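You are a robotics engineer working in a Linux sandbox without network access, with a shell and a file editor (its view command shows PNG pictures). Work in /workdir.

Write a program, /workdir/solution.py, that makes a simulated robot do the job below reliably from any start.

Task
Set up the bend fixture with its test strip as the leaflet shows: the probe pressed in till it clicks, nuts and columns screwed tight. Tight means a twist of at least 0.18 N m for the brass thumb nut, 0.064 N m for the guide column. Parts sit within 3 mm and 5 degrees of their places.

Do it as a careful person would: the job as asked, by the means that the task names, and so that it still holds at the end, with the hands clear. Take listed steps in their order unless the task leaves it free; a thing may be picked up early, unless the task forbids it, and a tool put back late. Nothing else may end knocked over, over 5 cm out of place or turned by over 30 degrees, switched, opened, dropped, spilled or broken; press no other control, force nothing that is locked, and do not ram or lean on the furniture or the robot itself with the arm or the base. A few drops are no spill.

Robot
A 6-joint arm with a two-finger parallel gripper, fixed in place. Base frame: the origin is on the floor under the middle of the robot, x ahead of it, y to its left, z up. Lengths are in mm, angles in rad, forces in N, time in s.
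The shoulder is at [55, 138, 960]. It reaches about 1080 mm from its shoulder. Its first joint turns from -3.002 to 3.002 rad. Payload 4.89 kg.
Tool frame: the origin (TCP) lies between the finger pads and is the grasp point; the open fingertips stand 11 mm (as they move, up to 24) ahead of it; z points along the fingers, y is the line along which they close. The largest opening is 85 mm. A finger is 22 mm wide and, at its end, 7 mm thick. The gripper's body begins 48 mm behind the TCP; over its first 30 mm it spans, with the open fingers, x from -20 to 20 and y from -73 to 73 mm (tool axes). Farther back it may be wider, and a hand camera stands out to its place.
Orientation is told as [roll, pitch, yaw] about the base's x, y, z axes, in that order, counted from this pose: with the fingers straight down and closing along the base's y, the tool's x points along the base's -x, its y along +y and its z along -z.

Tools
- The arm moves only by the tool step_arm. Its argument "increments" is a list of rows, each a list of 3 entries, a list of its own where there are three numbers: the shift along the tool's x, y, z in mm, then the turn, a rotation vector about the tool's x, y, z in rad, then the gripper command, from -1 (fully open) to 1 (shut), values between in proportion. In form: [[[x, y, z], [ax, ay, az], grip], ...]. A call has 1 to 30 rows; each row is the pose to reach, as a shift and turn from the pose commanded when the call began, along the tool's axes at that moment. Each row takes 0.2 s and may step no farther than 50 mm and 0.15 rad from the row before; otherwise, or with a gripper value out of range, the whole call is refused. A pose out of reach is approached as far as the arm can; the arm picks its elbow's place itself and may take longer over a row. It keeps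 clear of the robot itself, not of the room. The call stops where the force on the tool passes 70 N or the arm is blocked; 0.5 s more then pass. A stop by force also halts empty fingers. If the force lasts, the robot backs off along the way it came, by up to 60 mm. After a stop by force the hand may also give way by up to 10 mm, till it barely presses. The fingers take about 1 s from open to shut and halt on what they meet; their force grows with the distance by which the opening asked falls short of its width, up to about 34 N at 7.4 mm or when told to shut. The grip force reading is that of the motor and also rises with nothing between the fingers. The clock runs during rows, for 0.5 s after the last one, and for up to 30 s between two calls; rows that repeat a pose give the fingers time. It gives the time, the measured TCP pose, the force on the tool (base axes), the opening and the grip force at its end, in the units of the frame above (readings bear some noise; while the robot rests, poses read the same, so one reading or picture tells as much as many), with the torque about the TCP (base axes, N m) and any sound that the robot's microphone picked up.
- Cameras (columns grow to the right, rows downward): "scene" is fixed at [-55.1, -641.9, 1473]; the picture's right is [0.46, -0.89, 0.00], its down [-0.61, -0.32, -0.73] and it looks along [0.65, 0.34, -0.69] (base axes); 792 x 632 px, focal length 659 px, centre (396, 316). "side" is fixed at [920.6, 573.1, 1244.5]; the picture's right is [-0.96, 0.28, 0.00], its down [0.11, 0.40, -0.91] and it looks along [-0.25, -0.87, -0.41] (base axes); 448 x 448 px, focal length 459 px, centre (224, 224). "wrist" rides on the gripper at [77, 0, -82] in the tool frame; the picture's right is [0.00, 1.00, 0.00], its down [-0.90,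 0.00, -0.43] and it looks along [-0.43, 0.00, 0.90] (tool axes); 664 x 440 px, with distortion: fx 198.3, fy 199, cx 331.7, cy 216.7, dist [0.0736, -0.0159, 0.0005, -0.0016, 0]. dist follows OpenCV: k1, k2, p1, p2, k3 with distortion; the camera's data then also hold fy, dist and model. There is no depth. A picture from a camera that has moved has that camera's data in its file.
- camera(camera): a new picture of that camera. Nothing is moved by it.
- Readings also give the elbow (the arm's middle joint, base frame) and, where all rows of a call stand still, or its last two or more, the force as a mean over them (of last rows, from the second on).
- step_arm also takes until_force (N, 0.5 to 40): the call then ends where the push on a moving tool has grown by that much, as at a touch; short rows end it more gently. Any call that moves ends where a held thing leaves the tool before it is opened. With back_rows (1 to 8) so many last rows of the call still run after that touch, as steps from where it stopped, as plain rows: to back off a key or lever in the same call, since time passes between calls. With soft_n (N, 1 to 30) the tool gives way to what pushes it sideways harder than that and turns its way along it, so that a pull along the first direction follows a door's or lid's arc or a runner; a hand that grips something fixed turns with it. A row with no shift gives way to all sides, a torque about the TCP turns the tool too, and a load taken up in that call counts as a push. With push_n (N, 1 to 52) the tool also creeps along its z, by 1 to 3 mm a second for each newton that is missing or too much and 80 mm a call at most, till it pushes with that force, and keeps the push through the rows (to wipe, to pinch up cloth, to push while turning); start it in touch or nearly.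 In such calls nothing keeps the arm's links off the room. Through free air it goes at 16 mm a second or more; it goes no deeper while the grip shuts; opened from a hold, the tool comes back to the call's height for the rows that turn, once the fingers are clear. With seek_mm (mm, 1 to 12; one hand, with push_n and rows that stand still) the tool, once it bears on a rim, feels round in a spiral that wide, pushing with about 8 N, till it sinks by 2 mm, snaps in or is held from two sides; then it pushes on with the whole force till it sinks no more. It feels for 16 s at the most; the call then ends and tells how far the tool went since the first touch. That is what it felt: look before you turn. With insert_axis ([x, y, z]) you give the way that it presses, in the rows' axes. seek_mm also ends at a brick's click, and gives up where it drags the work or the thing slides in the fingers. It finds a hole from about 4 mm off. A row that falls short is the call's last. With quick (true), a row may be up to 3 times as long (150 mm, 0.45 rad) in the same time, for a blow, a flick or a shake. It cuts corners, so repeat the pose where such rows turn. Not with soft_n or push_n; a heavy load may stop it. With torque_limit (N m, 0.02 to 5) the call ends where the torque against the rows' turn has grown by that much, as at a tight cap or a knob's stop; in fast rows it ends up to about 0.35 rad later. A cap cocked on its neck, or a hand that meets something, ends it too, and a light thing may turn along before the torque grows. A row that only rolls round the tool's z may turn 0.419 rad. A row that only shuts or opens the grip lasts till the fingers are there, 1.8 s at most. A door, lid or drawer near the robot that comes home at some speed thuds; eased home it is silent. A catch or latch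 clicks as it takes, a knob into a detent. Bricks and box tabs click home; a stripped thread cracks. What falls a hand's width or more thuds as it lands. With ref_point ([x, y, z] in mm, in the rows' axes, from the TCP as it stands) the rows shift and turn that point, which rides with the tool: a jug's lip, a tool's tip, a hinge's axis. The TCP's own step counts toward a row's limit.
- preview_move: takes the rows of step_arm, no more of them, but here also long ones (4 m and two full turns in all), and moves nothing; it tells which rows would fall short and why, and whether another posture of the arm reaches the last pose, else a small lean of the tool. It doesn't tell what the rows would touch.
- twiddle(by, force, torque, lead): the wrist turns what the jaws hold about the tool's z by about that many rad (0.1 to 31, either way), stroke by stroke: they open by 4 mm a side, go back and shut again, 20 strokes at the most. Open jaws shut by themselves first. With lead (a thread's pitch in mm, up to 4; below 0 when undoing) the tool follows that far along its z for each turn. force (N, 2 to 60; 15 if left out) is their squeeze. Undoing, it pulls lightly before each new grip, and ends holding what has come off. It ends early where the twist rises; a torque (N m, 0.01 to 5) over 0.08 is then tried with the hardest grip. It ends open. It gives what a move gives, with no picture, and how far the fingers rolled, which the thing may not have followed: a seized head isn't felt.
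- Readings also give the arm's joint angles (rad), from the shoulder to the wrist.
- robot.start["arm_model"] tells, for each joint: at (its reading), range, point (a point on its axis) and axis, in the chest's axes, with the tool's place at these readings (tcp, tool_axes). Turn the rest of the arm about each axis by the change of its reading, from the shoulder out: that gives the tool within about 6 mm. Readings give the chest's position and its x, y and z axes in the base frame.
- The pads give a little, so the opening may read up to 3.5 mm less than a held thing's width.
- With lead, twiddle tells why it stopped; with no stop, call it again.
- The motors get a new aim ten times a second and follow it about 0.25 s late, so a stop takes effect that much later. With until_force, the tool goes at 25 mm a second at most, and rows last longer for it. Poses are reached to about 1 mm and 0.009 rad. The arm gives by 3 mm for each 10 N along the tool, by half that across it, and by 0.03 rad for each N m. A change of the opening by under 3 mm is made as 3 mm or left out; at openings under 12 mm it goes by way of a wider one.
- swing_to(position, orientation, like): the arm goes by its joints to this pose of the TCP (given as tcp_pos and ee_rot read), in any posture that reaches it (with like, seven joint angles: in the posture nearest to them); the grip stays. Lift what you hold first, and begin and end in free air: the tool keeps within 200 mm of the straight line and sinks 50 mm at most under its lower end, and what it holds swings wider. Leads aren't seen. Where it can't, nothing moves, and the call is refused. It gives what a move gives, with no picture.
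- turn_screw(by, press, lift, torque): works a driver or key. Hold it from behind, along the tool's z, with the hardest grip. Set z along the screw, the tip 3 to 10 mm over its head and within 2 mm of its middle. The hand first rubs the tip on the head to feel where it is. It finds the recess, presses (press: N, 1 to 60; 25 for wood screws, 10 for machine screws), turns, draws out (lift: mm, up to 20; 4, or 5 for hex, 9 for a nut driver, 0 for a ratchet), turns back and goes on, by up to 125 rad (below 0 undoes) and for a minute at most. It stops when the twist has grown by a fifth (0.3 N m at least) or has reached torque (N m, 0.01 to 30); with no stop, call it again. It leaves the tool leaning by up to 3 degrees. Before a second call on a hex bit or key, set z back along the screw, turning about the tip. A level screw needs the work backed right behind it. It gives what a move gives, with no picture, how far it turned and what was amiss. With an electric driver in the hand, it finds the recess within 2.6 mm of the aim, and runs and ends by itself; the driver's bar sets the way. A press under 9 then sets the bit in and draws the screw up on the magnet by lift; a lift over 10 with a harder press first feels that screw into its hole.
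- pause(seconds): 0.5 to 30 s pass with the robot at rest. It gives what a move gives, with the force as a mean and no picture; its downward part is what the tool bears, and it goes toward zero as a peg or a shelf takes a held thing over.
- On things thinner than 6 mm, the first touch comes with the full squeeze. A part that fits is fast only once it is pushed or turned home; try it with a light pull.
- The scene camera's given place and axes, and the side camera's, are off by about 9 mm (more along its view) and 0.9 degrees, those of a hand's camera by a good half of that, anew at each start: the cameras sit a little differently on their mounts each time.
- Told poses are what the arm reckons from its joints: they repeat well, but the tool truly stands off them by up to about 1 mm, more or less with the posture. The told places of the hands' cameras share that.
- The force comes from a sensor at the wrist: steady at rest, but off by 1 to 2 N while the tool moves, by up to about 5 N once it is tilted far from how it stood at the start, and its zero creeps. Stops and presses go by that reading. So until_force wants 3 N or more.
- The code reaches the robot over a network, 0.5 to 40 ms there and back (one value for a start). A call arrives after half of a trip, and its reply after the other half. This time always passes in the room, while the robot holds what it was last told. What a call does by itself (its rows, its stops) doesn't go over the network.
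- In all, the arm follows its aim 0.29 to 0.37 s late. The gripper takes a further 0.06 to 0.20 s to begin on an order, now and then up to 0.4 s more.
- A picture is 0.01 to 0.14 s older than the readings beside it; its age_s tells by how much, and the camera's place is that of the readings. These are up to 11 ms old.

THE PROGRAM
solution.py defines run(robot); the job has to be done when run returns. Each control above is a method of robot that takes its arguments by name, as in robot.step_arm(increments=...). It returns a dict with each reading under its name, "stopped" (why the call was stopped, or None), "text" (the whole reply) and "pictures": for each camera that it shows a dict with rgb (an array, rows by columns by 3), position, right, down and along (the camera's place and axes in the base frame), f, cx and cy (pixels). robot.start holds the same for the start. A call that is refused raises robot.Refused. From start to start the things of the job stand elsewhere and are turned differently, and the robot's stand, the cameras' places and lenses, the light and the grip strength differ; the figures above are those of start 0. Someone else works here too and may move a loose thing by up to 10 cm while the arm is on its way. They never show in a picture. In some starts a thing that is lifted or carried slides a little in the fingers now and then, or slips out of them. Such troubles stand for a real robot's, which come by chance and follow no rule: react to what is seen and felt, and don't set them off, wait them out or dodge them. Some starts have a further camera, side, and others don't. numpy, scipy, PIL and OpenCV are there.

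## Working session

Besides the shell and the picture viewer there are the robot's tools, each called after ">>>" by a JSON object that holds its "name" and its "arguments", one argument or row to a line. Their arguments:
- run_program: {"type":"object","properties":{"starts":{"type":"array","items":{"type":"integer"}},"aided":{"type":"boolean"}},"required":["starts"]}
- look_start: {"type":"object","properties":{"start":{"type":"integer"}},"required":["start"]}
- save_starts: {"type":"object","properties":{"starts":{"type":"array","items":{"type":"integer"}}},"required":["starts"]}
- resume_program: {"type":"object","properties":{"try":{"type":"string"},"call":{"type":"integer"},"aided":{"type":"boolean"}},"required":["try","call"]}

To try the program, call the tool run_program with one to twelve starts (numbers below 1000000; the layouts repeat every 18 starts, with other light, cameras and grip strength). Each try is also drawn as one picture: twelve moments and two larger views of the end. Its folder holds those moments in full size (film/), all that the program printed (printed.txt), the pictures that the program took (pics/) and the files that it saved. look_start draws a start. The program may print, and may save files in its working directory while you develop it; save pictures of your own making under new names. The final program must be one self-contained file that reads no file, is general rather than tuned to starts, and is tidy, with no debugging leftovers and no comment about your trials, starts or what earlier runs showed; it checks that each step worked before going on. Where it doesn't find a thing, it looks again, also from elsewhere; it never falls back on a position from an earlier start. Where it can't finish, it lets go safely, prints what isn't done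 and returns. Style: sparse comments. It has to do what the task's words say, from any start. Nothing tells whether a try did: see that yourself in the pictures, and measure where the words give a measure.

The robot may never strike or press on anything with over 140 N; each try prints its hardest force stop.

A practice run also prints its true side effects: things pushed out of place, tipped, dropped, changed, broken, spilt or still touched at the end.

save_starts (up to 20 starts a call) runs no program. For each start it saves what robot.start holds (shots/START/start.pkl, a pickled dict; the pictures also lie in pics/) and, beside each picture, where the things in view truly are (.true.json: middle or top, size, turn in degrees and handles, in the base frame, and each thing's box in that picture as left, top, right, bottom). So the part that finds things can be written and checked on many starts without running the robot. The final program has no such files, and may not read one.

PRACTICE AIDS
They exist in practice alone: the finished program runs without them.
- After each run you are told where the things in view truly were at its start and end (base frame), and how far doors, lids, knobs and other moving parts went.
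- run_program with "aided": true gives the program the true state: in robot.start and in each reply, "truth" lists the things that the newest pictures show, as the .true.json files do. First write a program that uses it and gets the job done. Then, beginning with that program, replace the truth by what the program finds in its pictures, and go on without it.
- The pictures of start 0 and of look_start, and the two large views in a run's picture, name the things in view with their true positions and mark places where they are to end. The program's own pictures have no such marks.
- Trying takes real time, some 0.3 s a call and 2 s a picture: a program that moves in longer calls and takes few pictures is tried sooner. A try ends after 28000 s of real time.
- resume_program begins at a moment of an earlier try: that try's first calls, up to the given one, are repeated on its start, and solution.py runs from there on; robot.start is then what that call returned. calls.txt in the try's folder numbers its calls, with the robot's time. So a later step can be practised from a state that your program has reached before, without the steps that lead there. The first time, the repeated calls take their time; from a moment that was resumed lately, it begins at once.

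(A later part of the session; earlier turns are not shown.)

```bash
cd /workdir; cat src/a_geom.py src/b_shapes.py src/c_hand.py
```

```text
"""Sets up the three-point bend fixture in the order of its leaflet.

Poses are 4x4 matrices in the base frame, in mm. Things are located by fitting their
shapes to wrist pictures; grasps and paths are planned against the same shapes.
"""
import collections
import contextlib
import functools
import itertools

import cv2
import numpy as np
from scipy import ndimage
from scipy.spatial import ConvexHull, cKDTree
from scipy.spatial.transform import Rotation

X, Y, Z = np.eye(3)
PI = np.pi


class Trouble(Exception):
    """A step did not work out."""


# ---------------------------------------------------------------- geometry

def unit(v):
    v = np.asarray(v, float)
    return v / (np.linalg.norm(v, axis=-1, keepdims=True) + 1e-12)


def dot(a, b):
    return (a * b).sum(-1)


def rot(vector):
    return cv2.Rodrigues(np.asarray(vector, float))[0]


def rotvec(R):
    return Rotation.from_matrix(R[:3, :3]).as_rotvec()


def pose(p=(0, 0, 0), R=None):
    T = np.eye(4)
    T[:3, 3] = p
    if R is not None:
        T[:3, :3] = R
    return T


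def turn(vector):
    return pose(R=rot(vector))


def inv(T):
    return pose(-T[:3, 3] @ T[:3, :3], T[:3, :3].T)


def apply(T, P):
    return np.asarray(P, float) @ T[:3, :3].T + T[:3, 3]


def apply_each(poses, P):
    return P @ poses[:, :3, :3].transpose(0, 2, 1) + poses[:, None, :3, 3]


def shifted(T, by):
    return pose(by) @ T


def raised(T, by):
    return shifted(T, by * Z)


def turned(T, vector, about):
    return pose(about) @ turn(vector) @ pose(-np.asarray(about)) @ T


def swing(a, b):
    """The shortest rotation vector that takes direction a to b."""
    axis = np.cross(a, b)
    return unit(axis) * np.arctan2(np.linalg.norm(axis), np.dot(a, b))


def blend(A, B, t):
    return pose(A[:3, 3] + t * (B[:3, 3] - A[:3, 3]), A[:3, :3] @ rot(t * rotvec(inv(A) @ B)))


def apart(A, B):
    return np.linalg.norm(A[:3, 3] - B[:3, 3]), np.linalg.norm(rotvec(inv(A) @ B))


def heading(v):
    return np.arctan2(v[..., 1], v[..., 0])


def wrap(a):
    return (a + PI) % (2 * PI) - PI


def first(entry):
    return entry[0]


def best(scored):
    return max(scored, key=first)


def ring(n):
    a = np.arange(n) * 2 * PI / n
    return np.c_[np.cos(a), np.sin(a), np.zeros(n)]


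def spins(n):
    return np.array([turn(2 * PI * i / n * Z) for i in range(n)])


def grid(lo, hi, step):
    x, y = np.meshgrid(np.arange(lo[0], hi[0], step), np.arange(lo[1], hi[1], step))
    return np.stack([x, y, 0 * x], -1).astype(float)


class Shape:
    """A union of convex solids, with its sharp edges and a coloured skin of points."""

    def __init__(self, step=3.0):
        self.step = step
        self.planes, self.starts = np.zeros((0, 4)), []
        self.corners = np.zeros((0, 3))
        self.edges = np.zeros((0, 6))
        self.rounds = np.zeros((0, 6))
        self.skin = np.zeros((0, 7))
        self.holes = []

    def spread(self, length):
        n = max(2, int(round(length / self.step)))
        return (np.arange(n)[:, None] + 0.5) / n

    def solid(self, corners):
        self.starts.append(len(self.planes))
        self.planes = np.vstack([self.planes, np.unique(ConvexHull(corners).equations.round(5), axis=0)])
        self.corners = np.vstack([self.corners, corners])
        self.centre = (self.corners.min(0) + self.corners.max(0)) / 2
        self.radius = np.linalg.norm(self.corners - self.centre, axis=1).max()

    def cover(self, points, normals, colour):
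        normals = np.broadcast_to(normals, points.shape)
        self.skin = np.vstack([self.skin, np.c_[points, normals, np.full(len(points), colour)]])

    def line(self, a, b):
        a, b = np.array(a, float), np.array(b, float)
        points = a + self.spread(np.linalg.norm(b - a)) * (b - a)
        self.edges = np.vstack([self.edges, np.c_[points, np.tile(unit(b - a), (len(points), 1))]])
        return self

    def circle(self, centre, r):
        u = ring(max(12, int(2 * PI * r / self.step)))
        self.edges = np.vstack([self.edges, np.c_[centre + r * u, np.cross(Z, u)]])
        return self

    def hole(self, centre, r):
        self.holes.append((np.array(centre, float), r))
        return self

    def box(self, lo, hi, colour=-1, edges=True, taper=0.0):
        lo, hi = np.minimum(lo, hi).astype(float), np.maximum(lo, hi).astype(float)
        corners = np.array(list(itertools.product(*zip(lo, hi))))
        corners[1::2, 0] += taper * np.array([1, 1, -1, -1])
        self.solid(corners)
        for i, j in itertools.combinations(range(8), 2):
            if edges and i ^ j in (1, 2, 4):
                self.line(corners[i], corners[j])
        grid = [a + self.spread(b - a)[:, 0] * (b - a) for a, b in zip(lo, hi)]
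        for k, (end, sign) in itertools.product(range(3), ((lo, -1), (hi, 1))):
            face = np.array(list(itertools.product(*grid[:k], [end[k]], *grid[k + 1:])))
            self.cover(face, sign * np.eye(3)[k], colour)
        return self

    def drum(self, r0, z0, z1, colour=-1, r1=None, at=(0, 0), edges=True, shows=1.0):
        """A cylinder or cone. A polished one mirrors the table at its sides and shows only part of its width."""
        r1 = r0 if r1 is None else r1
        foot = np.array([*at, 0.0])
        self.solid(np.vstack([foot + 1.01 * r * ring(16) + z * Z for r, z in ((r0, z0), (r1, z1))]))
        for r, z, sign in ((r0, z0, -1), (r1, z1, 1)):
            if edges:
                self.circle(foot + z * Z, r)
            for s in self.spread(r)[:, 0] * r:
                self.cover(foot + z * Z + s * ring(max(3, int(2 * PI * s / self.step))), sign * Z, colour)
        slope = (r1 - r0) / (z1 - z0)
        for z in z0 + self.spread(z1 - z0)[:, 0] * (z1 - z0):
            r = r0 + slope * (z - z0)
            u = ring(max(8, int(2 * PI * r / self.step)))
            self.cover(foot + z * Z + r * u, unit(u - slope * Z), colour)
            if edges:
                self.rounds = np.vstack([self.rounds, [[*at, z, shows * r, slope, side] for side in (-1, 1)]])
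        return self

    def done(self):
        self.skin = self.skin[self.distance(self.skin[:, :3] + 0.5 * self.skin[:, 3:6]) > 0]
        # Where two solids join flush there is no edge: half of what surrounds it is material.
        self.edges = self.edges[np.unique(self.edges[:, :3].round(2), axis=0, return_index=True)[1]]
        P, T = self.edges[:, :3], self.edges[:, 3:]
        a = unit(np.where(abs(T[:, 2:]) > 0.9, X, np.cross(T, Z)))
        around = ring(24) @ rot(0.13 * Z)
        filled = np.mean([self.distance(P + 1.5 * (i * a + j * np.cross(T, a))) < 0.1 for i, j, _ in around], 0)
        self.edges = self.edges[(abs(filled - 0.5) > 0.07) & (filled < 0.9)]
        for centre, r in self.holes:
            self.skin = self.skin[np.linalg.norm(self.skin[:, :3] - centre, axis=1) > r + 1]
            self.circle(centre, r)
        self.points = np.vstack([self.skin[:, :3], self.edges[:, :3], self.corners])
        return self

    def distance(self, P):
        """Signed distance of points from the surface; an underestimate off the corners."""
        d = P @ self.planes[:, :3].T + self.planes[:, 3]
        return np.maximum.reduceat(d, self.starts, axis=-1).min(-1)

    def hides(self, P, eye, grow=-0.25):
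        """Whether the shape, grown by so much, lies between each point and the eye."""
        d0 = (P @ self.planes[:, :3].T + self.planes[:, 3] - grow).astype(np.float32)
        d1 = (self.planes[:, :3] @ eye + self.planes[:, 3] - grow).astype(np.float32)
        closing = d0 - d1
        t = d0 / np.where(closing == 0, np.float32(1e-6), closing)
        enter = np.maximum.reduceat(np.where(closing >= 0, t, 0), self.starts, axis=1)
        leave = np.minimum.reduceat(np.where(closing < 0, t, 1), self.starts, axis=1)
        return (np.maximum(enter, 0) < np.minimum(leave, 1)).any(1)

    def top(self, P, up):
        """How far along up from each point the shape ends; zero where it is missed."""
        slope = self.planes[:, :3] @ up
        slope[abs(slope) < 1e-6] = 1e-6
        t = -(P @ self.planes[:, :3].T + self.planes[:, 3]) / slope
        enter = np.maximum.reduceat(np.where(slope < 0, t, -np.inf), self.starts, axis=-1)
        leave = np.minimum.reduceat(np.where(slope > 0, t, np.inf), self.starts, axis=-1)
        return np.where(leave > enter, leave, 0).max(-1)

    def contour(self, eye):
        """Points and tangents of the edges and outlines that show from the eye."""
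        centre, (r, slope, side) = self.rounds[:, :3], self.rounds[:, 3:].T
        to = eye - centre
        c = (r + slope * to[:, 2]) / (np.hypot(to[:, 0], to[:, 1]) + 1e-9)
        a = np.arctan2(to[:, 1], to[:, 0]) + side * np.arccos(np.clip(c, -1, 1))
        u = np.c_[np.cos(a), np.sin(a), 0 * a]
        outline = np.c_[centre + r[:, None] * u, unit(slope[:, None] * u + Z)][abs(c) < 1]
        E = np.vstack([self.edges, outline])
        E = E[~self.hides(E[:, :3], eye)]
        return E[:, :3], E[:, 3:]


# ---------------------------------------------------------------- the things of the job

TABLE, GREEN, BLUE, RED, ORANGE, BLACK, STEEL, BRASS, BRONZE, CHANGED = range(10)

# Hue in degrees, saturation and lightness, all relative to the colour of the table top.
COLOURS = [(TABLE, (0, 360), (0, 0.07), (0.35, 9)),
           (GREEN, (165, 222), (0.18, 9), (0.15, 9)), (BLUE, (225, 256), (0.48, 9), (0.15, 9)),
           (RED, (10, 41), (0.4, 9), (0.15, 9)), (ORANGE, (42, 63), (0.4, 9), (0.15, 9)),
           (BLACK, (0, 160), (0, 0.25), (0, 0.45)), (BLACK, (222, 290), (0.08, 0.52), (0, 0.9)),
           (STEEL, (226, 285), (0.07, 0.42), (0.28, 9)), (BRASS, (67, 115), (0.24, 9), (0.2, 9)),
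           (BRONZE, (45, 72), (0.24, 9), (0.15, 9)), (BRASS, (67, 130), (0.08, 9), (1.1, 9)),
           (BRONZE, (40, 90), (0.08, 9), (1.1, 9))]

BED_TOP, BOARD_TOP, STUD_X, COLUMN_Y = 20.0, 6.0, 97.5, 49.0
STUD_HOLE, GROOVE, PITCH = 26.5, -25.3, 1.25
HOLDERS = {"washer": (-65, -66, 14), "pin": (-65, -6, 10.5), "bush": (-7, -6, 7),
           "column": (62, 12, 9.3), "strip": (16, 78, 13.8)}


def bed_shape():
    bed = Shape(5).box((-125, -66, 0), (125, 66, BED_TOP), BLACK)
    for i in (-1, 1):
        bed.drum(4, BED_TOP, 46, at=(i * STUD_X, 0))
        for j in (-1, 1):
            bed.box((i * 32, j * 22.3, BED_TOP), (i * 112, j * 26.3, BED_TOP + 5))
    for y in (-COLUMN_Y, 0, COLUMN_Y):
        bed.hole((0, y, BED_TOP), 5.2)
    return bed.done()


def bed_face_shape():
    """The bed with only its most exact edges: the outline and the holes of its top."""
    face = bed_shape()
    x, y, z = abs(face.edges[:, :3]).T
    face.edges, face.rounds = face.edges[(z == BED_TOP) & ((x < 10) | (x > 120) | (y > 60))], face.rounds[:0]
    return face


def block_shape():
    block = Shape().box((-10.3, -20, 0), (40.5, 20, 10), STEEL).box((-40, -20, 0), (-10.3, 20, 23), STEEL)
    for x in (-40, -18.6):
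        block.box((x, -20, 23), (x + 8.3, 20, 27.5)).box((x, -20, 27.5), (x + 8.3, 20, 30), STEEL, taper=2.1)
    for x, z in itertools.product((0, STUD_HOLE), (0, 10)):
        block.hole((x, 0, z), 5.2)
    return block.done()


def probe_shape():
    """Only its thin ends tell which way the probe lies, so they get more points."""
    probe = Shape(1.2).drum(4, 0.5, 10).drum(1.4, 31.8, 43.3)
    probe.step = 2.5
    return probe.drum(9.9, 10, 31.8, ORANGE)


def holders_shape(side):
    """The holders and the label of a kit board; side is the way along x that leads away from the bed."""
    holders = Shape(8).box((side * 45, -81, BOARD_TOP), (side * 71, -55, 22))
    holders.box((-39, -160, BOARD_TOP), (39, -143, BOARD_TOP + 0.2))
    holders.drum(10, BOARD_TOP, 20, at=(33, 113) if side > 0 else (62, 136))
    for name, r, top in (("washer", 6, 13.5), ("pin", 8, 20), ("bush", 15, 20), ("column", 8, 19)):
        x, y, _ = HOLDERS[name]
        holders.drum(r, BOARD_TOP, top, at=(side * x, y))
    if side < 0:
        x, y, z = HOLDERS["strip"]
        holders.box((-x - 45, y - 12, BOARD_TOP), (-x + 45, y + 12, z))
    return holders.done()


def leaflet_shape():
    leaflet = Shape(10).box((-210, 0, -4), (210, 297, 0))
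    picture = [(83, 18, 0), (194, 18, 0), (194, 86, 0), (83, 86, 0)]
    leaflet.done()
    for i in range(4):
        leaflet.line(picture[i - 1], picture[i])
    return leaflet


BED, BED_FACE, LEAFLET = bed_shape(), bed_face_shape(), leaflet_shape()
BOARD = Shape(8).box((-94, -164, 0), (94, 164, BOARD_TOP), GREEN).done()
UNCHARTED = Shape(200).box((200, -400, 0), (750, 500, 120)).box((-200, -400, 0), (-750, 500, 120))


class Kind:
    """A kind of part.

    ups: its axes that can point up when it lies about; the first `stable` may be used to set it down.
    same: the turns that leave it looking the same.
    grips: closing axis, width, the patch that the pads may bear on (two corners) and an extra cost.
    """

    def __init__(self, name, shape, colour, ups, stable, same, grips):
        self.name, self.shape, self.colour, self.grips = name, shape.done(), colour, grips
        self.ups, self.stable, self.same = np.array(ups), stable, same
        self.round = len(same) > 4
        size = np.ptp(shape.corners, axis=0)
        turns = [turned(np.eye(4), vector, shape.centre) for vector in Rotation.create_group("O").as_rotvec()]
        self.lookalikes = list({self.key(inv(T)): T for T in turns if np.allclose(abs(T[:3, :3]) @ size, size, 0.35)}.values())

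    def key(self, T):
        """Equal for poses in its frame that its symmetry makes alike."""
        return min(tuple(S.flat) for S in (self.same @ T).round(2))

    def miss(self, A, B):
        """The distance and the angle between two of its poses."""
        turns = inv(A) @ B @ self.same
        cosines = turns[:, 2, 2] if self.round else (np.trace(turns, axis1=1, axis2=2) - 2) / 2
        return np.linalg.norm(apply(A - B, self.shape.centre)), np.arccos(cosines.max().clip(-1, 1))

    def rests(self, up, count):
        """Its poses on the plane z = 0 with this axis up, turned about its middle."""
        T = turn(PI * X if up[2] < 0 else swing(up, Z)) @ pose(-self.shape.centre)
        T = shifted(T, -apply(T, self.shape.corners)[:, 2].min() * Z)
        return spins(1 if self.round and up[2] else count) @ T


ROUND = spins(24)
FLIP = turn(PI * X)
KINDS = {kind.name: kind for kind in (
    Kind("head", Shape(4).box((-18, -66, 12.6), (18, 66, 30), BLUE).box((-17, -20, 0), (17, 20, 12.6), edges=False)
         .hole((0, 0, 30), 6.5).hole((0, -COLUMN_Y, 30), 13).hole((0, COLUMN_Y, 30), 13)
         .hole((0, -COLUMN_Y, 12.6), 13).hole((0, COLUMN_Y, 12.6), 13),
         BLUE, [Z, Y, X, -Z], 2, spins(2),
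         [(X, 36, (0, y - 12, 15), (0, y + 12, 30), abs(y) / 20) for y in (0, -16, 16, -32, 32)]
         + [(Z, 17.4, (-12, 30, 21.3), (12, 44, 21.3), 2)]),
    Kind("strip", Shape(4).box((-62, -19, 0), (62, 19, 4.7), BRASS), BRASS, [Z], 1,
         np.vstack([spins(2), spins(2) @ turned(np.eye(4), PI * X, 2.35 * Z)]),
         [(Y, 38, (x - 12, 0, 0), (x + 12, 0, 4.7), abs(x) / 20) for x in (0, -20, 20, -40, 40)]),
    Kind("pin", Shape().drum(4, 0, 9.5).drum(6, 9.5, 55, RED), RED, [X, Z, -Z], 1, ROUND,
         [(Y, 12, (0, 0, 38), (0, 0, 55), 0), (Y, 12, (0, 0, 15), (0, 0, 35), 1)]),
    Kind("probe", probe_shape(), ORANGE, [X, Z], 1, ROUND, [(Y, 19.7, (0, 0, 11), (0, 0, 31), 0)]),
    Kind("bush", Shape().drum(10.2, 0, 5, BRONZE, r1=11.7).drum(11.7, 5, 14, BRONZE).drum(15, 14, 26, BRONZE)
         .hole((0, 0, 26), 8.5).hole((0, 0, 0), 8.5),
         BRONZE, [Z, X, -Z], 2, ROUND, [(Y, 30, (0, 0, 15), (0, 0, 26), 0)]),
    Kind("nut", Shape().drum(8.7, 0, 9, BRASS).drum(13.4, 9, 21, BRASS).hole((0, 0, 21), 4.3).hole((0, 0, 0), 4.3),
         BRASS, [Z, X, -Z], 2, ROUND, [(Y, 26.8, (0, 0, 9), (0, 0, 21), 0)]),
    Kind("pad", Shape().drum(5, 0, 10, BLACK).drum(13, 10, 22, BLACK).drum(13, 22, 25, BLACK, r1=9),
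         BLACK, [Z, X, -Z], 2, ROUND, [(Y, 25.8, (0, 0, 10), (0, 0, 22), 0)]),
    Kind("block", block_shape(), STEEL, [Z, X, Y, -Y, -Z], 4, spins(1),
         [(Y, 40, (-33, 0, 8), (-11, 0, 26), 0), (Y, 40, (-38, 0, 17), (-12, 0, 29), 1),
          (Y, 40, (-12, 0, 0), (12, 0, 10), 1.5), (X, 29.7, (-25.1, -12, 12), (-25.1, 12, 27), 0.7)]),
    Kind("column", Shape().drum(4, 0, 10).drum(7.9, 10, 104, STEEL).drum(7.9, 104, 107, STEEL, r1=6),
         STEEL, [X, Z, -Z], 1, ROUND, [(Y, 15.7, (0, 0, 84), (0, 0, 104), 0), (Y, 15.7, (0, 0, 50), (0, 0, 70), 1)]),
    Kind("roller", Shape().drum(9, -27, -22, STEEL, shows=0.85).drum(6, -22, 22, STEEL, shows=0.85)
         .drum(9, 22, 27, STEEL, shows=0.85), STEEL, [X, Z], 1, np.vstack([ROUND, ROUND @ FLIP]),
         [(Z, 54, (-5, -5, 0), (5, 5, 0), 0), (Y, 12, (0, 0, -8), (0, 0, 8), 1)]),
    Kind("washer", Shape(2.5).drum(9.8, 0, 2.6, STEEL).hole((0, 0, 2.6), 4.5).hole((0, 0, 0), 4.5), STEEL, [Z, X], 1,
         np.vstack([ROUND, ROUND @ turned(np.eye(4), PI * X, 1.3 * Z)]), [(Y, 19.2, (0, 0, 0), (0, 0, 2.6), 0)]),
)}


class Step:
    def __init__(self, name, side, place, parent=None):
        self.name, self.side, self.place, self.parent = name, side, place, parent
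        self.key = name, side


def pair(name, place):
    return [Step(name, 1, pose(place)), Step(name, -1, turn(PI * Z) @ pose(place))]


# The leaflet's steps. A place is given in the frame of the bed, or of the part that it names.
STEPS = [Step("probe", 0, pose((0, 0, 10))),
         *pair("block", (STUD_X - STUD_HOLE, 0, BED_TOP)),
         *pair("washer", (STUD_X, 0, 30)),
         *pair("nut", (STUD_X, 0, 32.6)),
         *(Step("roller", side, pose((GROOVE, 0, 29), rot(PI / 2 * X)), "block") for side in (1, -1)),
         *(Step("pin", side, pose((0, 0, 0.5)), "block") for side in (1, -1)),
         Step("strip", 0, pose((0, 0, 55))),
         *pair("column", (0, COLUMN_Y, 9.8)),
         Step("head", 0, pose((0, 0, 59.6))),
         *pair("bush", (0, COLUMN_Y, 75.6)),
         Step("pad", 0, pose((0, 0, 20)), "head")]
# The parts that a knock can move, and what bars the way to them later.
COVERS = {"roller": ("strip", 0), "pin": None, "strip": ("head", 0)}
TORQUES = {"nut": 0.27, "column": 0.12}
# How far above its home a part is let go. The probe's fingers need room to slide down on it.
LET_GO = collections.defaultdict(float, washer=5.0, nut=7.4, column=4.8, probe=-5.0)


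# ---------------------------------------------------------------- the hand

DOWN = np.diag([-1.0, 1, -1])
CAMERA = pose((77, 0, -82), rot(-0.4450 * Y) @ rot(PI / 2 * Z))
SIGHT = rot(-0.2 * Y) @ Z


def reach(width):
    """How far the fingertips stand ahead of the TCP at this opening."""
    return np.sqrt(57.5 ** 2 - (width / 2 - 5.7) ** 2) - 33.2


@functools.cache
def hand_shape(width):
    hand, half, tip = Shape(3.7), width / 2, reach(width)
    for s in (-1, 1):
        hand.step = 3.7
        hand.box((-11, s * half, tip), (11, s * (half + 7.5), tip - 38))
        hand.box((-8, s * (half + 7.5), tip - 5), (8, s * (half + 14), tip - 38))
        hand.step = 8
        hand.box((-19.5, s * (half + 1), tip - 38), (19.5, s * (half + 18), tip - 52))
        hand.box((-14, s * (half + 10), tip - 44), (14, s * (half + 32), tip - 64))
        hand.box((-20, s * 15, tip - 64), (20, s * (52 + 0.27 * width), -108))
    hand.box((-20, -30, -48), (20, 30, -105))
    hand.step = 11
    hand.drum(40, -200, -102)
    hand.box((-57, -22, -85), (-33, 22, -125))
    hand.box((35, -8, -98), (70, 8, -130)).box((66, -22, -80), (100, 22, -116))
    ahead = hand.done().points[:, 2] > tip - 39
    hand.fingers, hand.body = hand.points[ahead], hand.points[~ahead]
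    return hand
```

```bash
cd /workdir; cat src/d_view.py src/e_arm.py
```

```text
# ---------------------------------------------------------------- pictures

SURE = 0.27


class View:
    """A picture with its camera; mount corrects the camera's told place."""

    def __init__(self, picture, mount=None, width=None):
        axes = np.array([picture["right"], picture["down"], picture["along"]], float).T
        self.told = pose(picture["position"], Rotation.from_matrix(axes).as_matrix())
        self.rgb = np.asarray(picture["rgb"], np.float32)
        self.f = np.array([picture["f"], picture.get("fy") or picture["f"]], float)
        self.c = np.array([picture["cx"], picture["cy"]], float) - 0.5
        self.dist = np.zeros(5) if picture.get("dist") is None else np.array(picture["dist"], float)
        self.width, self.classes = width, None
        self.mount(np.eye(4) if mount is None else mount)

    def mount(self, correction):
        self.pose = self.told @ correction
        self.tool = self.told @ inv(CAMERA)
        blocked = np.zeros(self.rgb.shape[:2], np.uint8)
        if self.width is not None:
            corners = apply(self.tool, hand_shape(round(self.width)).corners)
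            for box in corners[:88].reshape(-1, 8, 3):
                uv = self.project(box, clip=False)
                cv2.fillConvexPoly(blocked, cv2.convexHull(uv.round().astype(np.int32)), 1)
            blocked = cv2.dilate(blocked, np.ones((3, 3), np.uint8))
        blocked[:3] = blocked[-3:] = blocked[:, :3] = blocked[:, -3:] = 1
        self.free = blocked == 0

    @property
    def eye(self):
        return self.pose[:3, 3]

    def project(self, P, clip=True):
        Q = (P - self.eye) @ self.pose[:3, :3]
        depth = np.maximum(Q[..., 2], 1.0)
        x, y = Q[..., 0] / depth, Q[..., 1] / depth
        k1, k2, p1, p2, k3 = self.dist
        r2 = np.minimum(x * x + y * y, 3.9)
        gain = 1 + r2 * (k1 + r2 * (k2 + r2 * k3))
        uv = np.stack([x * gain + 2 * p1 * x * y + p2 * (r2 + 2 * x * x),
                       y * gain + 2 * p2 * x * y + p1 * (r2 + 2 * y * y)], -1) * self.f + self.c
        return np.where((r2 < 3.9)[..., None], uv, -9.0) if clip else uv

    def at(self, image, uv):
        h, w = self.free.shape
        return image[np.clip(uv[..., 1] + 0.5, 0, h - 1).astype(int), np.clip(uv[..., 0] + 0.5, 0, w - 1).astype(int)]

    def sees(self, P):
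        return self.at(self.free, self.project(P))

    def colours(self, white):
        """A bit for each colour that a pixel may have. A small glaring patch may be steel."""
        if self.classes is None:
            rgb = cv2.GaussianBlur(self.rgb, (0, 0), 0.7) + 3
            rgb /= white[rgb.mean(2).astype(int)]
            r, g, b = (rgb / rgb.mean(2, keepdims=True)).transpose(2, 0, 1)
            u, v = r - g, (r + g) / 2 - b
            measures = np.degrees(np.arctan2(v, u)) % 360, np.hypot(u, v), rgb.max(2)
            self.classes = np.zeros(r.shape, np.uint16)
            for colour, *ranges in COLOURS:
                fits = np.all([(lo <= m) & (m <= hi) for m, (lo, hi) in zip(measures, ranges)], 0)
                self.classes[fits] |= 1 << colour
            light = rgb.mean(2)
            usual = cv2.morphologyEx(cv2.blur(light, (5, 5)), cv2.MORPH_OPEN, np.ones((55, 55)))
            self.classes[(light > 1.12 * usual.clip(0.95)) & (measures[1] < 0.2)] |= 1 << STEEL
        return self.classes

    def compare(self, old, table, white):
        """Marks what has changed since an older view from the same place."""
        P = apply(table, grid((-600, -250), (600, 250), 25).reshape(-1, 3) + BED_TOP * Z)
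        P = P[self.sees(P) & old.sees(P)]
        warp = cv2.findHomography(old.project(P), self.project(P))[0]
        now, then = (cv2.GaussianBlur(rgb, (0, 0), 1) + 3
                     for rgb in (self.rgb, cv2.warpPerspective(old.rgb, warp, self.free.shape[::-1])))
        then *= np.median((now / then)[self.free], 0)
        change = np.maximum(now - cv2.dilate(then, None), cv2.erode(then, None) - now) - 0.06 * then
        changed = cv2.morphologyEx((change.max(2) > 5).astype(np.uint16), cv2.MORPH_CLOSE, np.ones((4, 4)))
        self.classes = self.colours(white) | changed << CHANGED

    def contour(self, shape, T, others=()):
        """The visible edge points of a shape at pose T, with their pixels and the normals in the picture."""
        P, tangent = shape.contour(apply(inv(T), self.eye))
        world = apply(T, P)
        uv = self.project(world)
        along = self.project(apply(T, P + 0.1 * tangent)) - uv
        length = np.linalg.norm(along, axis=1) * np.linalg.norm(world - self.eye, axis=1) / self.f[0]
        keep = self.at(self.free, uv) & (length > 0.035) & ~self.covered(world, others)
        return world[keep], uv[keep], unit(along[keep] @ [[0, 1], [-1, 0]])

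    def pull(self, P, uv, normal):
        """By how many pixels edge points move along their normals for a millimetre along each axis."""
        pull = np.stack([dot(self.project(P + 0.1 * e) - uv, normal) * 10 for e in (X, Y, Z)], 1)
        return pull * (abs(pull).max(1, keepdims=True) < 20)

    def covered(self, P, others):
        hidden = np.zeros(len(P), bool)
        ray = unit(P - self.eye)
        for shape, T in others:
            near = np.linalg.norm(np.cross(ray, apply(T, shape.centre) - self.eye), axis=1) < shape.radius
            if near.any():
                hidden[near] |= shape.hides(apply(inv(T), P[near] - 4 * ray[near]), apply(inv(T), self.eye), 0.3)
        return hidden

    def edges(self, uv, normal, span):
        """The best edge within span pixels of each point along its normal: offset and strength."""
        if not len(uv):
            return np.zeros(0), np.zeros(0)
        s = np.arange(-np.ceil(span) - 1.5, np.ceil(span) + 1.6, 0.5)
        line = uv[:, None] + normal[:, None] * s[:, None]
        side = (normal @ [[0, 1], [-1, 0]])[:, None]
        taps = [(line + k * side).astype(np.float32) for k in (-0.8, 0, 0.8)]
        light = (sum(cv2.remap(self.rgb, q, None, cv2.INTER_CUBIC) for q in taps).clip(1) / 765) ** 2.2
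        step = (light[:, 2:] - light[:, :-2]) * 116 / (light.mean(1, keepdims=True) + 0.004) ** 0.545
        G = np.sqrt((step ** 2).mean(2))
        a, b, c = G[:, :-2], G[:, 1:-1], G[:, 2:]
        offset = s[2:-2] + 0.25 * (a - c) / np.minimum(a - 2 * b + c, -1e-6)
        strength = b ** 2 / (b ** 2 + 7.0 ** 2)
        merit = ((b >= a) & (b >= c)) * strength * b ** 0.3 * np.exp(-(s[2:-2] / span) ** 2)
        pick = np.arange(len(uv)), merit.argmax(1)
        found = merit[pick] > 0
        return offset[pick] * found, strength[pick] * found


def table_white(views, frame):
    """The table top's colour, with the tint that it takes at each brightness."""
    P = grid((-520, -190), (520, 160), 12).reshape(-1, 3)
    P = apply(frame, P[BED.distance(P) > 25])
    rgb = np.vstack([view.at(view.rgb, view.project(P[view.sees(P)])) for view in views]) + 3
    light = rgb.mean(1)
    tint = rgb / light[:, None]
    bare = abs(tint - np.median(tint[light >= np.median(light)], 0)).max(1) < 0.08
    for _ in range(3):
        slope, base = np.polyfit(light[bare], tint[bare], 1)
        bare = abs(tint - base - light[:, None] * slope).max(1) < 0.035
    usual = np.median(light[bare])
    return usual * (base + np.arange(260.0).clip(0.6 * usual)[:, None] * slope)


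def closest(views, point, count, seen=True):
    views = [view for view in views if not seen or view.sees(point)]
    return sorted(views, key=lambda view: np.linalg.norm(view.eye - point))[:count]


def fit(shape, T, views, spans=(4, 3, 2, 1.5, 1), slack=(20, 20, 20, 0.5, 0.5, 0.5), others=(), axes=np.eye(3)):
    """Moves a shape till its edges lie on those in the views. Slack tells how far it may shift and turn."""
    moved, firm = np.zeros(6), np.diag(1 / np.square(slack))
    for span in spans:
        middle = apply(T, shape.centre)
        J, gaps, weights = [np.zeros((0, 6))], [[]], [[]]
        for view in views:
            world, uv, normal = view.contour(shape, T, others)
            if len(world) > 3:
                pull = view.pull(world, uv, normal)
                J.append(np.c_[pull @ axes, np.cross(world - middle, pull) @ axes])
                offset, strength = view.edges(uv, normal, span)
                gaps.append(offset)
                weights.append(strength)
        J, gaps, weights = np.vstack(J), np.concatenate(gaps), np.concatenate(weights)
        step = np.zeros(6)
        for scale in (0.8, 0.5, 0.35, 0.35):
            w = 2 * weights / (1 + ((gaps - J @ step) / (scale * span)) ** 2) ** 2 / span
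            step = np.linalg.solve((J.T * w) @ J + firm, (J.T * w) @ gaps - firm @ moved)
        moved += step
        T = shifted(turned(T, axes @ step[3:], middle), axes @ step[:3])
    return T


def edge_support(shape, T, views, others=()):
    """The share of a shape's visible edges that the views bear out."""
    marks = []
    for view in views:
        _, uv, normal = view.contour(shape, T, others)
        offset, strength = view.edges(uv, normal, 1.5)
        marks.extend(strength * np.exp(-(offset / 0.9) ** 2))
    return np.sum(marks) / max(len(marks), 0.35 * len(shape.edges) * len(views) ** 0.5, 1)


def slid_lengthwise(shape, T, views, others):
    """The best pose along the line of a shape's length, which a fit of its long edges leaves open."""
    size = np.ptp(shape.corners, axis=0)
    poses = [shifted(T, d * T[:3, size.argmax()]) for d in np.arange(-size.max() / 3, size.max() / 3, 1.3)]
    return max(poses, key=lambda T: edge_support(shape, T, views, others))


def colour_support(shape, T, views, white, others=()):
    """The share of a shape's visible skin that has its colour. Metal counts only where it mirrors the ceiling."""
    marks = [np.full(2, 0.5)]
    skin = shape.skin[shape.skin[:, 6] >= 0]
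    for view in views:
        eye = apply(inv(T), view.eye)
        ray = unit(eye - skin[:, :3])
        facing = (ray * skin[:, 3:6]).sum(1)
        mirrored = (2 * facing[:, None] * skin[:, 3:6] - ray) @ T[2, :3]
        shown = skin[(facing > 0.35) & ((skin[:, 6] < BLACK) | (mirrored > 0.2))]
        shown = shown[~shape.hides(shown[:, :3], eye)]
        P = apply(T, shown[:, :3])
        keep = view.sees(P) & ~view.covered(P, others)
        marks.append(view.at(view.colours(white), view.project(P[keep])) >> shown[keep, 6].astype(int) & 1)
    return np.concatenate(marks).mean()


def calibrate(views, bed, mount, spans):
    """Finds the wrist camera's true mount and the bed's pose together, from views of the bed."""
    firm = np.diag(1 / np.square([8, 8, 12, 0.02, 0.02, 0.02, 50, 50, 50, 1]))
    for span in spans:
        J, gaps, weights = [], [], []
        for view in views:
            view.mount(mount)
            world, uv, normal = view.contour(BED_FACE, bed)
            pull, R = view.pull(world, uv, normal), view.pose[:3, :3]
            J.append(np.c_[-pull @ R, -np.cross(world - view.eye, pull) @ R,
                           pull, np.cross(world - bed[:3, 3], pull)[:, 2]])
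            offset, strength = view.edges(uv, normal, span)
            gaps.append(offset)
            weights.append(strength)
        J, gaps, weights = np.vstack(J), np.concatenate(gaps), np.concatenate(weights)
        moved, step = np.r_[mount[:3, 3], rotvec(mount), np.zeros(4)], np.zeros(10)
        for scale in (1, 0.6, 0.4, 0.3):
            w = weights / (1 + ((gaps - J @ step) / (scale * span)) ** 2)
            step = np.linalg.solve((J.T * w) @ J + firm, (J.T * w) @ gaps - firm @ moved)
        mount = mount @ pose(step[:3], rot(step[3:6]))
        bed = shifted(bed @ turn(step[9] * Z), step[6:9])
    for view in views:
        view.mount(mount)
    return mount, bed


# ---------------------------------------------------------------- the arm

class Kinematics:
    """Closed-form inverse kinematics for the elbow-up posture, with the lengths of the told model."""

    def __init__(self, start):
        model = start["arm_model"]
        chest = pose(start["chest position"], np.array(start["chest axes"]).T)
        P, axes = apply(chest, model["point"]), unit(model["axis"]) @ chest[:3, :3].T
        P[6] = P[5] + (P[6] - P[5]) @ axes[5] * axes[5]
        flat = P - np.outer((P - P[0]) @ axes[1], axes[1])
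        self.base, self.offset = P[0], (P[6] - P[0]) @ axes[1]
        self.upper, self.fore, self.wrist = (np.linalg.norm(flat[j] - flat[i]) for i, j in ((1, 3), (3, 4), (4, 6)))
        self.hand = np.linalg.norm(apply(chest, model["tcp"]) - P[6])
        self.limits = np.delete(np.array(model["range"]), 2, 0) + (0.15, -0.15)
        self.limits[2, 0], self.limits[4] = 0.25, (0.58, 2.56)

    def solve(self, poses):
        """Joint angles and points along the links for tool poses. Beyond reach the elbow comes out straight."""
        x, y, z, tcp = np.moveaxis(np.asarray(poses)[..., :3, :], -1, 0)
        flange = tcp - self.hand * z
        out = flange - self.base
        q1 = heading(out) - np.arcsin(np.minimum(self.offset / np.linalg.norm(out[..., :2], axis=-1), 1))
        u = np.stack([np.cos(q1), np.sin(q1), 0 * q1], -1)
        n = np.cross(Z, u)
        w = unit(np.cross(z, n))
        wrist = flange - self.wrist * w - self.offset * n
        a, b = dot(wrist - self.base, u), dot(wrist - self.base, Z)
        bend = np.clip((a * a + b * b - self.upper ** 2 - self.fore ** 2) / (2 * self.upper * self.fore), -1, 1)
        q3 = np.arccos(bend)
        q2 = np.arctan2(a, b) - np.arctan2(self.fore * np.sin(q3), self.upper + self.fore * bend)
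        q = [q1, q2, q3, q2 + q3 + np.arctan2(dot(z, u), -dot(z, Z)), np.arccos(np.clip(dot(z, n), -1, 1)),
             np.arctan2(dot(w, y), -dot(w, x))]
        elbow = self.base + self.upper * (np.sin(q2)[..., None] * u + np.cos(q2)[..., None] * Z)
        links = [flange - 45 * z] + [flange - k * w for k in (0, 70, 140)] + [wrist + k * n for k in (-25, 55)]
        links += [wrist + k * (elbow - wrist) for k in (0.15, 0.3, 0.5, 0.75)]
        return np.stack(q, -1), np.stack(links, -2)

    def able(self, poses):
        q, links = self.solve(poses)
        off_stand = np.linalg.norm(links[..., :6, :2], axis=-1).min(-1) > 300
        return off_stand & ((q > self.limits[:, 0]) & (q < self.limits[:, 1])).all(-1)

    def drawn_in(self, poses):
        """The poses, moved toward the robot as far as it takes to reach them."""
        poses = np.array(poses)
        for _ in range(100):
            far = self.solve(poses)[0][:, 2] < self.limits[2, 0] - 0.04
            if not far.any():
                break
            poses[far, :2, 3] -= 3 * unit(poses[far, :2, 3] - self.base[:2])
        return poses

    def path(self, A, B):
        """Poses on a straight line from A to B, rolling the way that the last joint allows."""
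        tip = swing(A[:3, 2], B[:3, 2])
        roll = rotvec((rot(tip) @ A[:3, :3]).T @ B[:3, :3])[2]

        def between(count):
            return [pose(A[:3, 3] + t * (B - A)[:3, 3], rot(t * tip) @ A[:3, :3] @ rot(t * roll * Z))
                    for t in np.linspace(0, 1, count)]

        last = self.solve(between(9))[0][:, 5]
        roll += last[-1] - np.unwrap(last)[-1]
        return between(int(max(apart(A, B)[0] / 27, np.hypot(np.linalg.norm(tip), roll) / 0.135)) + 2)[1:]


class Arm:
    def __init__(self, robot):
        self.robot = robot
        self.kinematics = Kinematics(robot.start)
        self.mount = np.eye(4)
        self.offsets, self.clicks, self.loaded = [], 0, False
        self.read(robot.start)
        self.aim = self.pose
        self.opening = min(85.0, self.width)

    def read(self, reply):
        self.told = pose(reply["tcp_pos"], Rotation.from_euler("xyz", reply["ee_rot"]).as_matrix() @ DOWN)
        self.pose = shifted(self.told, np.mean(self.offsets, 0)) if self.offsets else self.told
        self.width, self.text = reply["grip_width"], reply["text"]
        self.clicks += any(sound in self.text.partition("heard")[2] for sound in ("snap", "click"))
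        return reply

    def look(self):
        """A wrist picture. Its place is the finer reading of the tool's pose, and sets the frame for all."""
        view = View(self.robot.camera(camera="wrist")["pictures"]["wrist"], self.mount, self.width)
        self.offsets.append(view.tool[:3, 3] - self.told[:3, 3])
        self.pose = view.tool
        return view

    def rows(self, poses, **options):
        """Runs through the poses, one a row. True if nothing stopped it."""
        grip = float(np.clip(1 - self.opening / 42.5, -1, 1))
        for i in range(0, len(poses), 30):
            steps = [inv(self.aim) @ T for T in poses[i:i + 30]]
            reply = self.read(self.robot.step_arm(
                increments=[[T[:3, 3].tolist(), rotvec(T).tolist(), grip] for T in steps], **options))
            self.aim = self.aim @ steps[-1]
            if self.loaded and self.width < self.opening + 2:
                self.loaded = False
                raise Trouble("a part slipped from the fingers")
            stopped = reply["stopped"] or "out of reach" in self.text
            if stopped or "push_n" in options:
                self.aim = self.pose
                return not stopped
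        return True

    def line(self, T, step=20.0, **options):
        shift, angle = apart(self.aim, T)
        n = int(max(shift / step, angle / 0.12)) + 1
        return self.rows([blend(self.aim, T, (i + 1) / n) for i in range(n)], **options)

    def creep(self, T):
        """Comes down to a pose in two steps, each of which makes up for the error that is left."""
        for height in (3, 0):
            self.aim = self.pose
            self.line(raised(T, height), 8)

    def touch(self, T, force=5.0):
        """Goes straight down till it bears, at most a little past T. Gives the height that is left above T."""
        self.line(raised(self.aim, T[2, 3] - 10 - self.aim[2, 3]), 1.8, until_force=force)
        return self.pose[2, 3] - T[2, 3]

    def push(self, T, force, seek):
        """Feels round for a hole beneath and pushes into it. Gives the height that is left above T."""
        self.rows([self.aim] * 3, push_n=force, seek_mm=seek, insert_axis=(-self.aim[2, :3]).tolist())
        return self.pose[2, 3] - T[2, 3]

    def grip(self, opening, **options):
        self.opening, self.loaded = opening, False
        self.rows([self.aim] * (5 if options else 1), **options)
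        return self.width

    def twiddle(self, torque):
        """Screws on for a while. True once the twist has reached the torque."""
        stop = self.read(self.robot.twiddle(by=25, force=15, torque=torque, lead=PITCH))["stopped"] or ""
        self.aim, self.opening = self.pose, self.width
        if "nothing" in stop:
            raise Trouble("there was nothing to screw on")
        return "rose to the torque" in self.text
```

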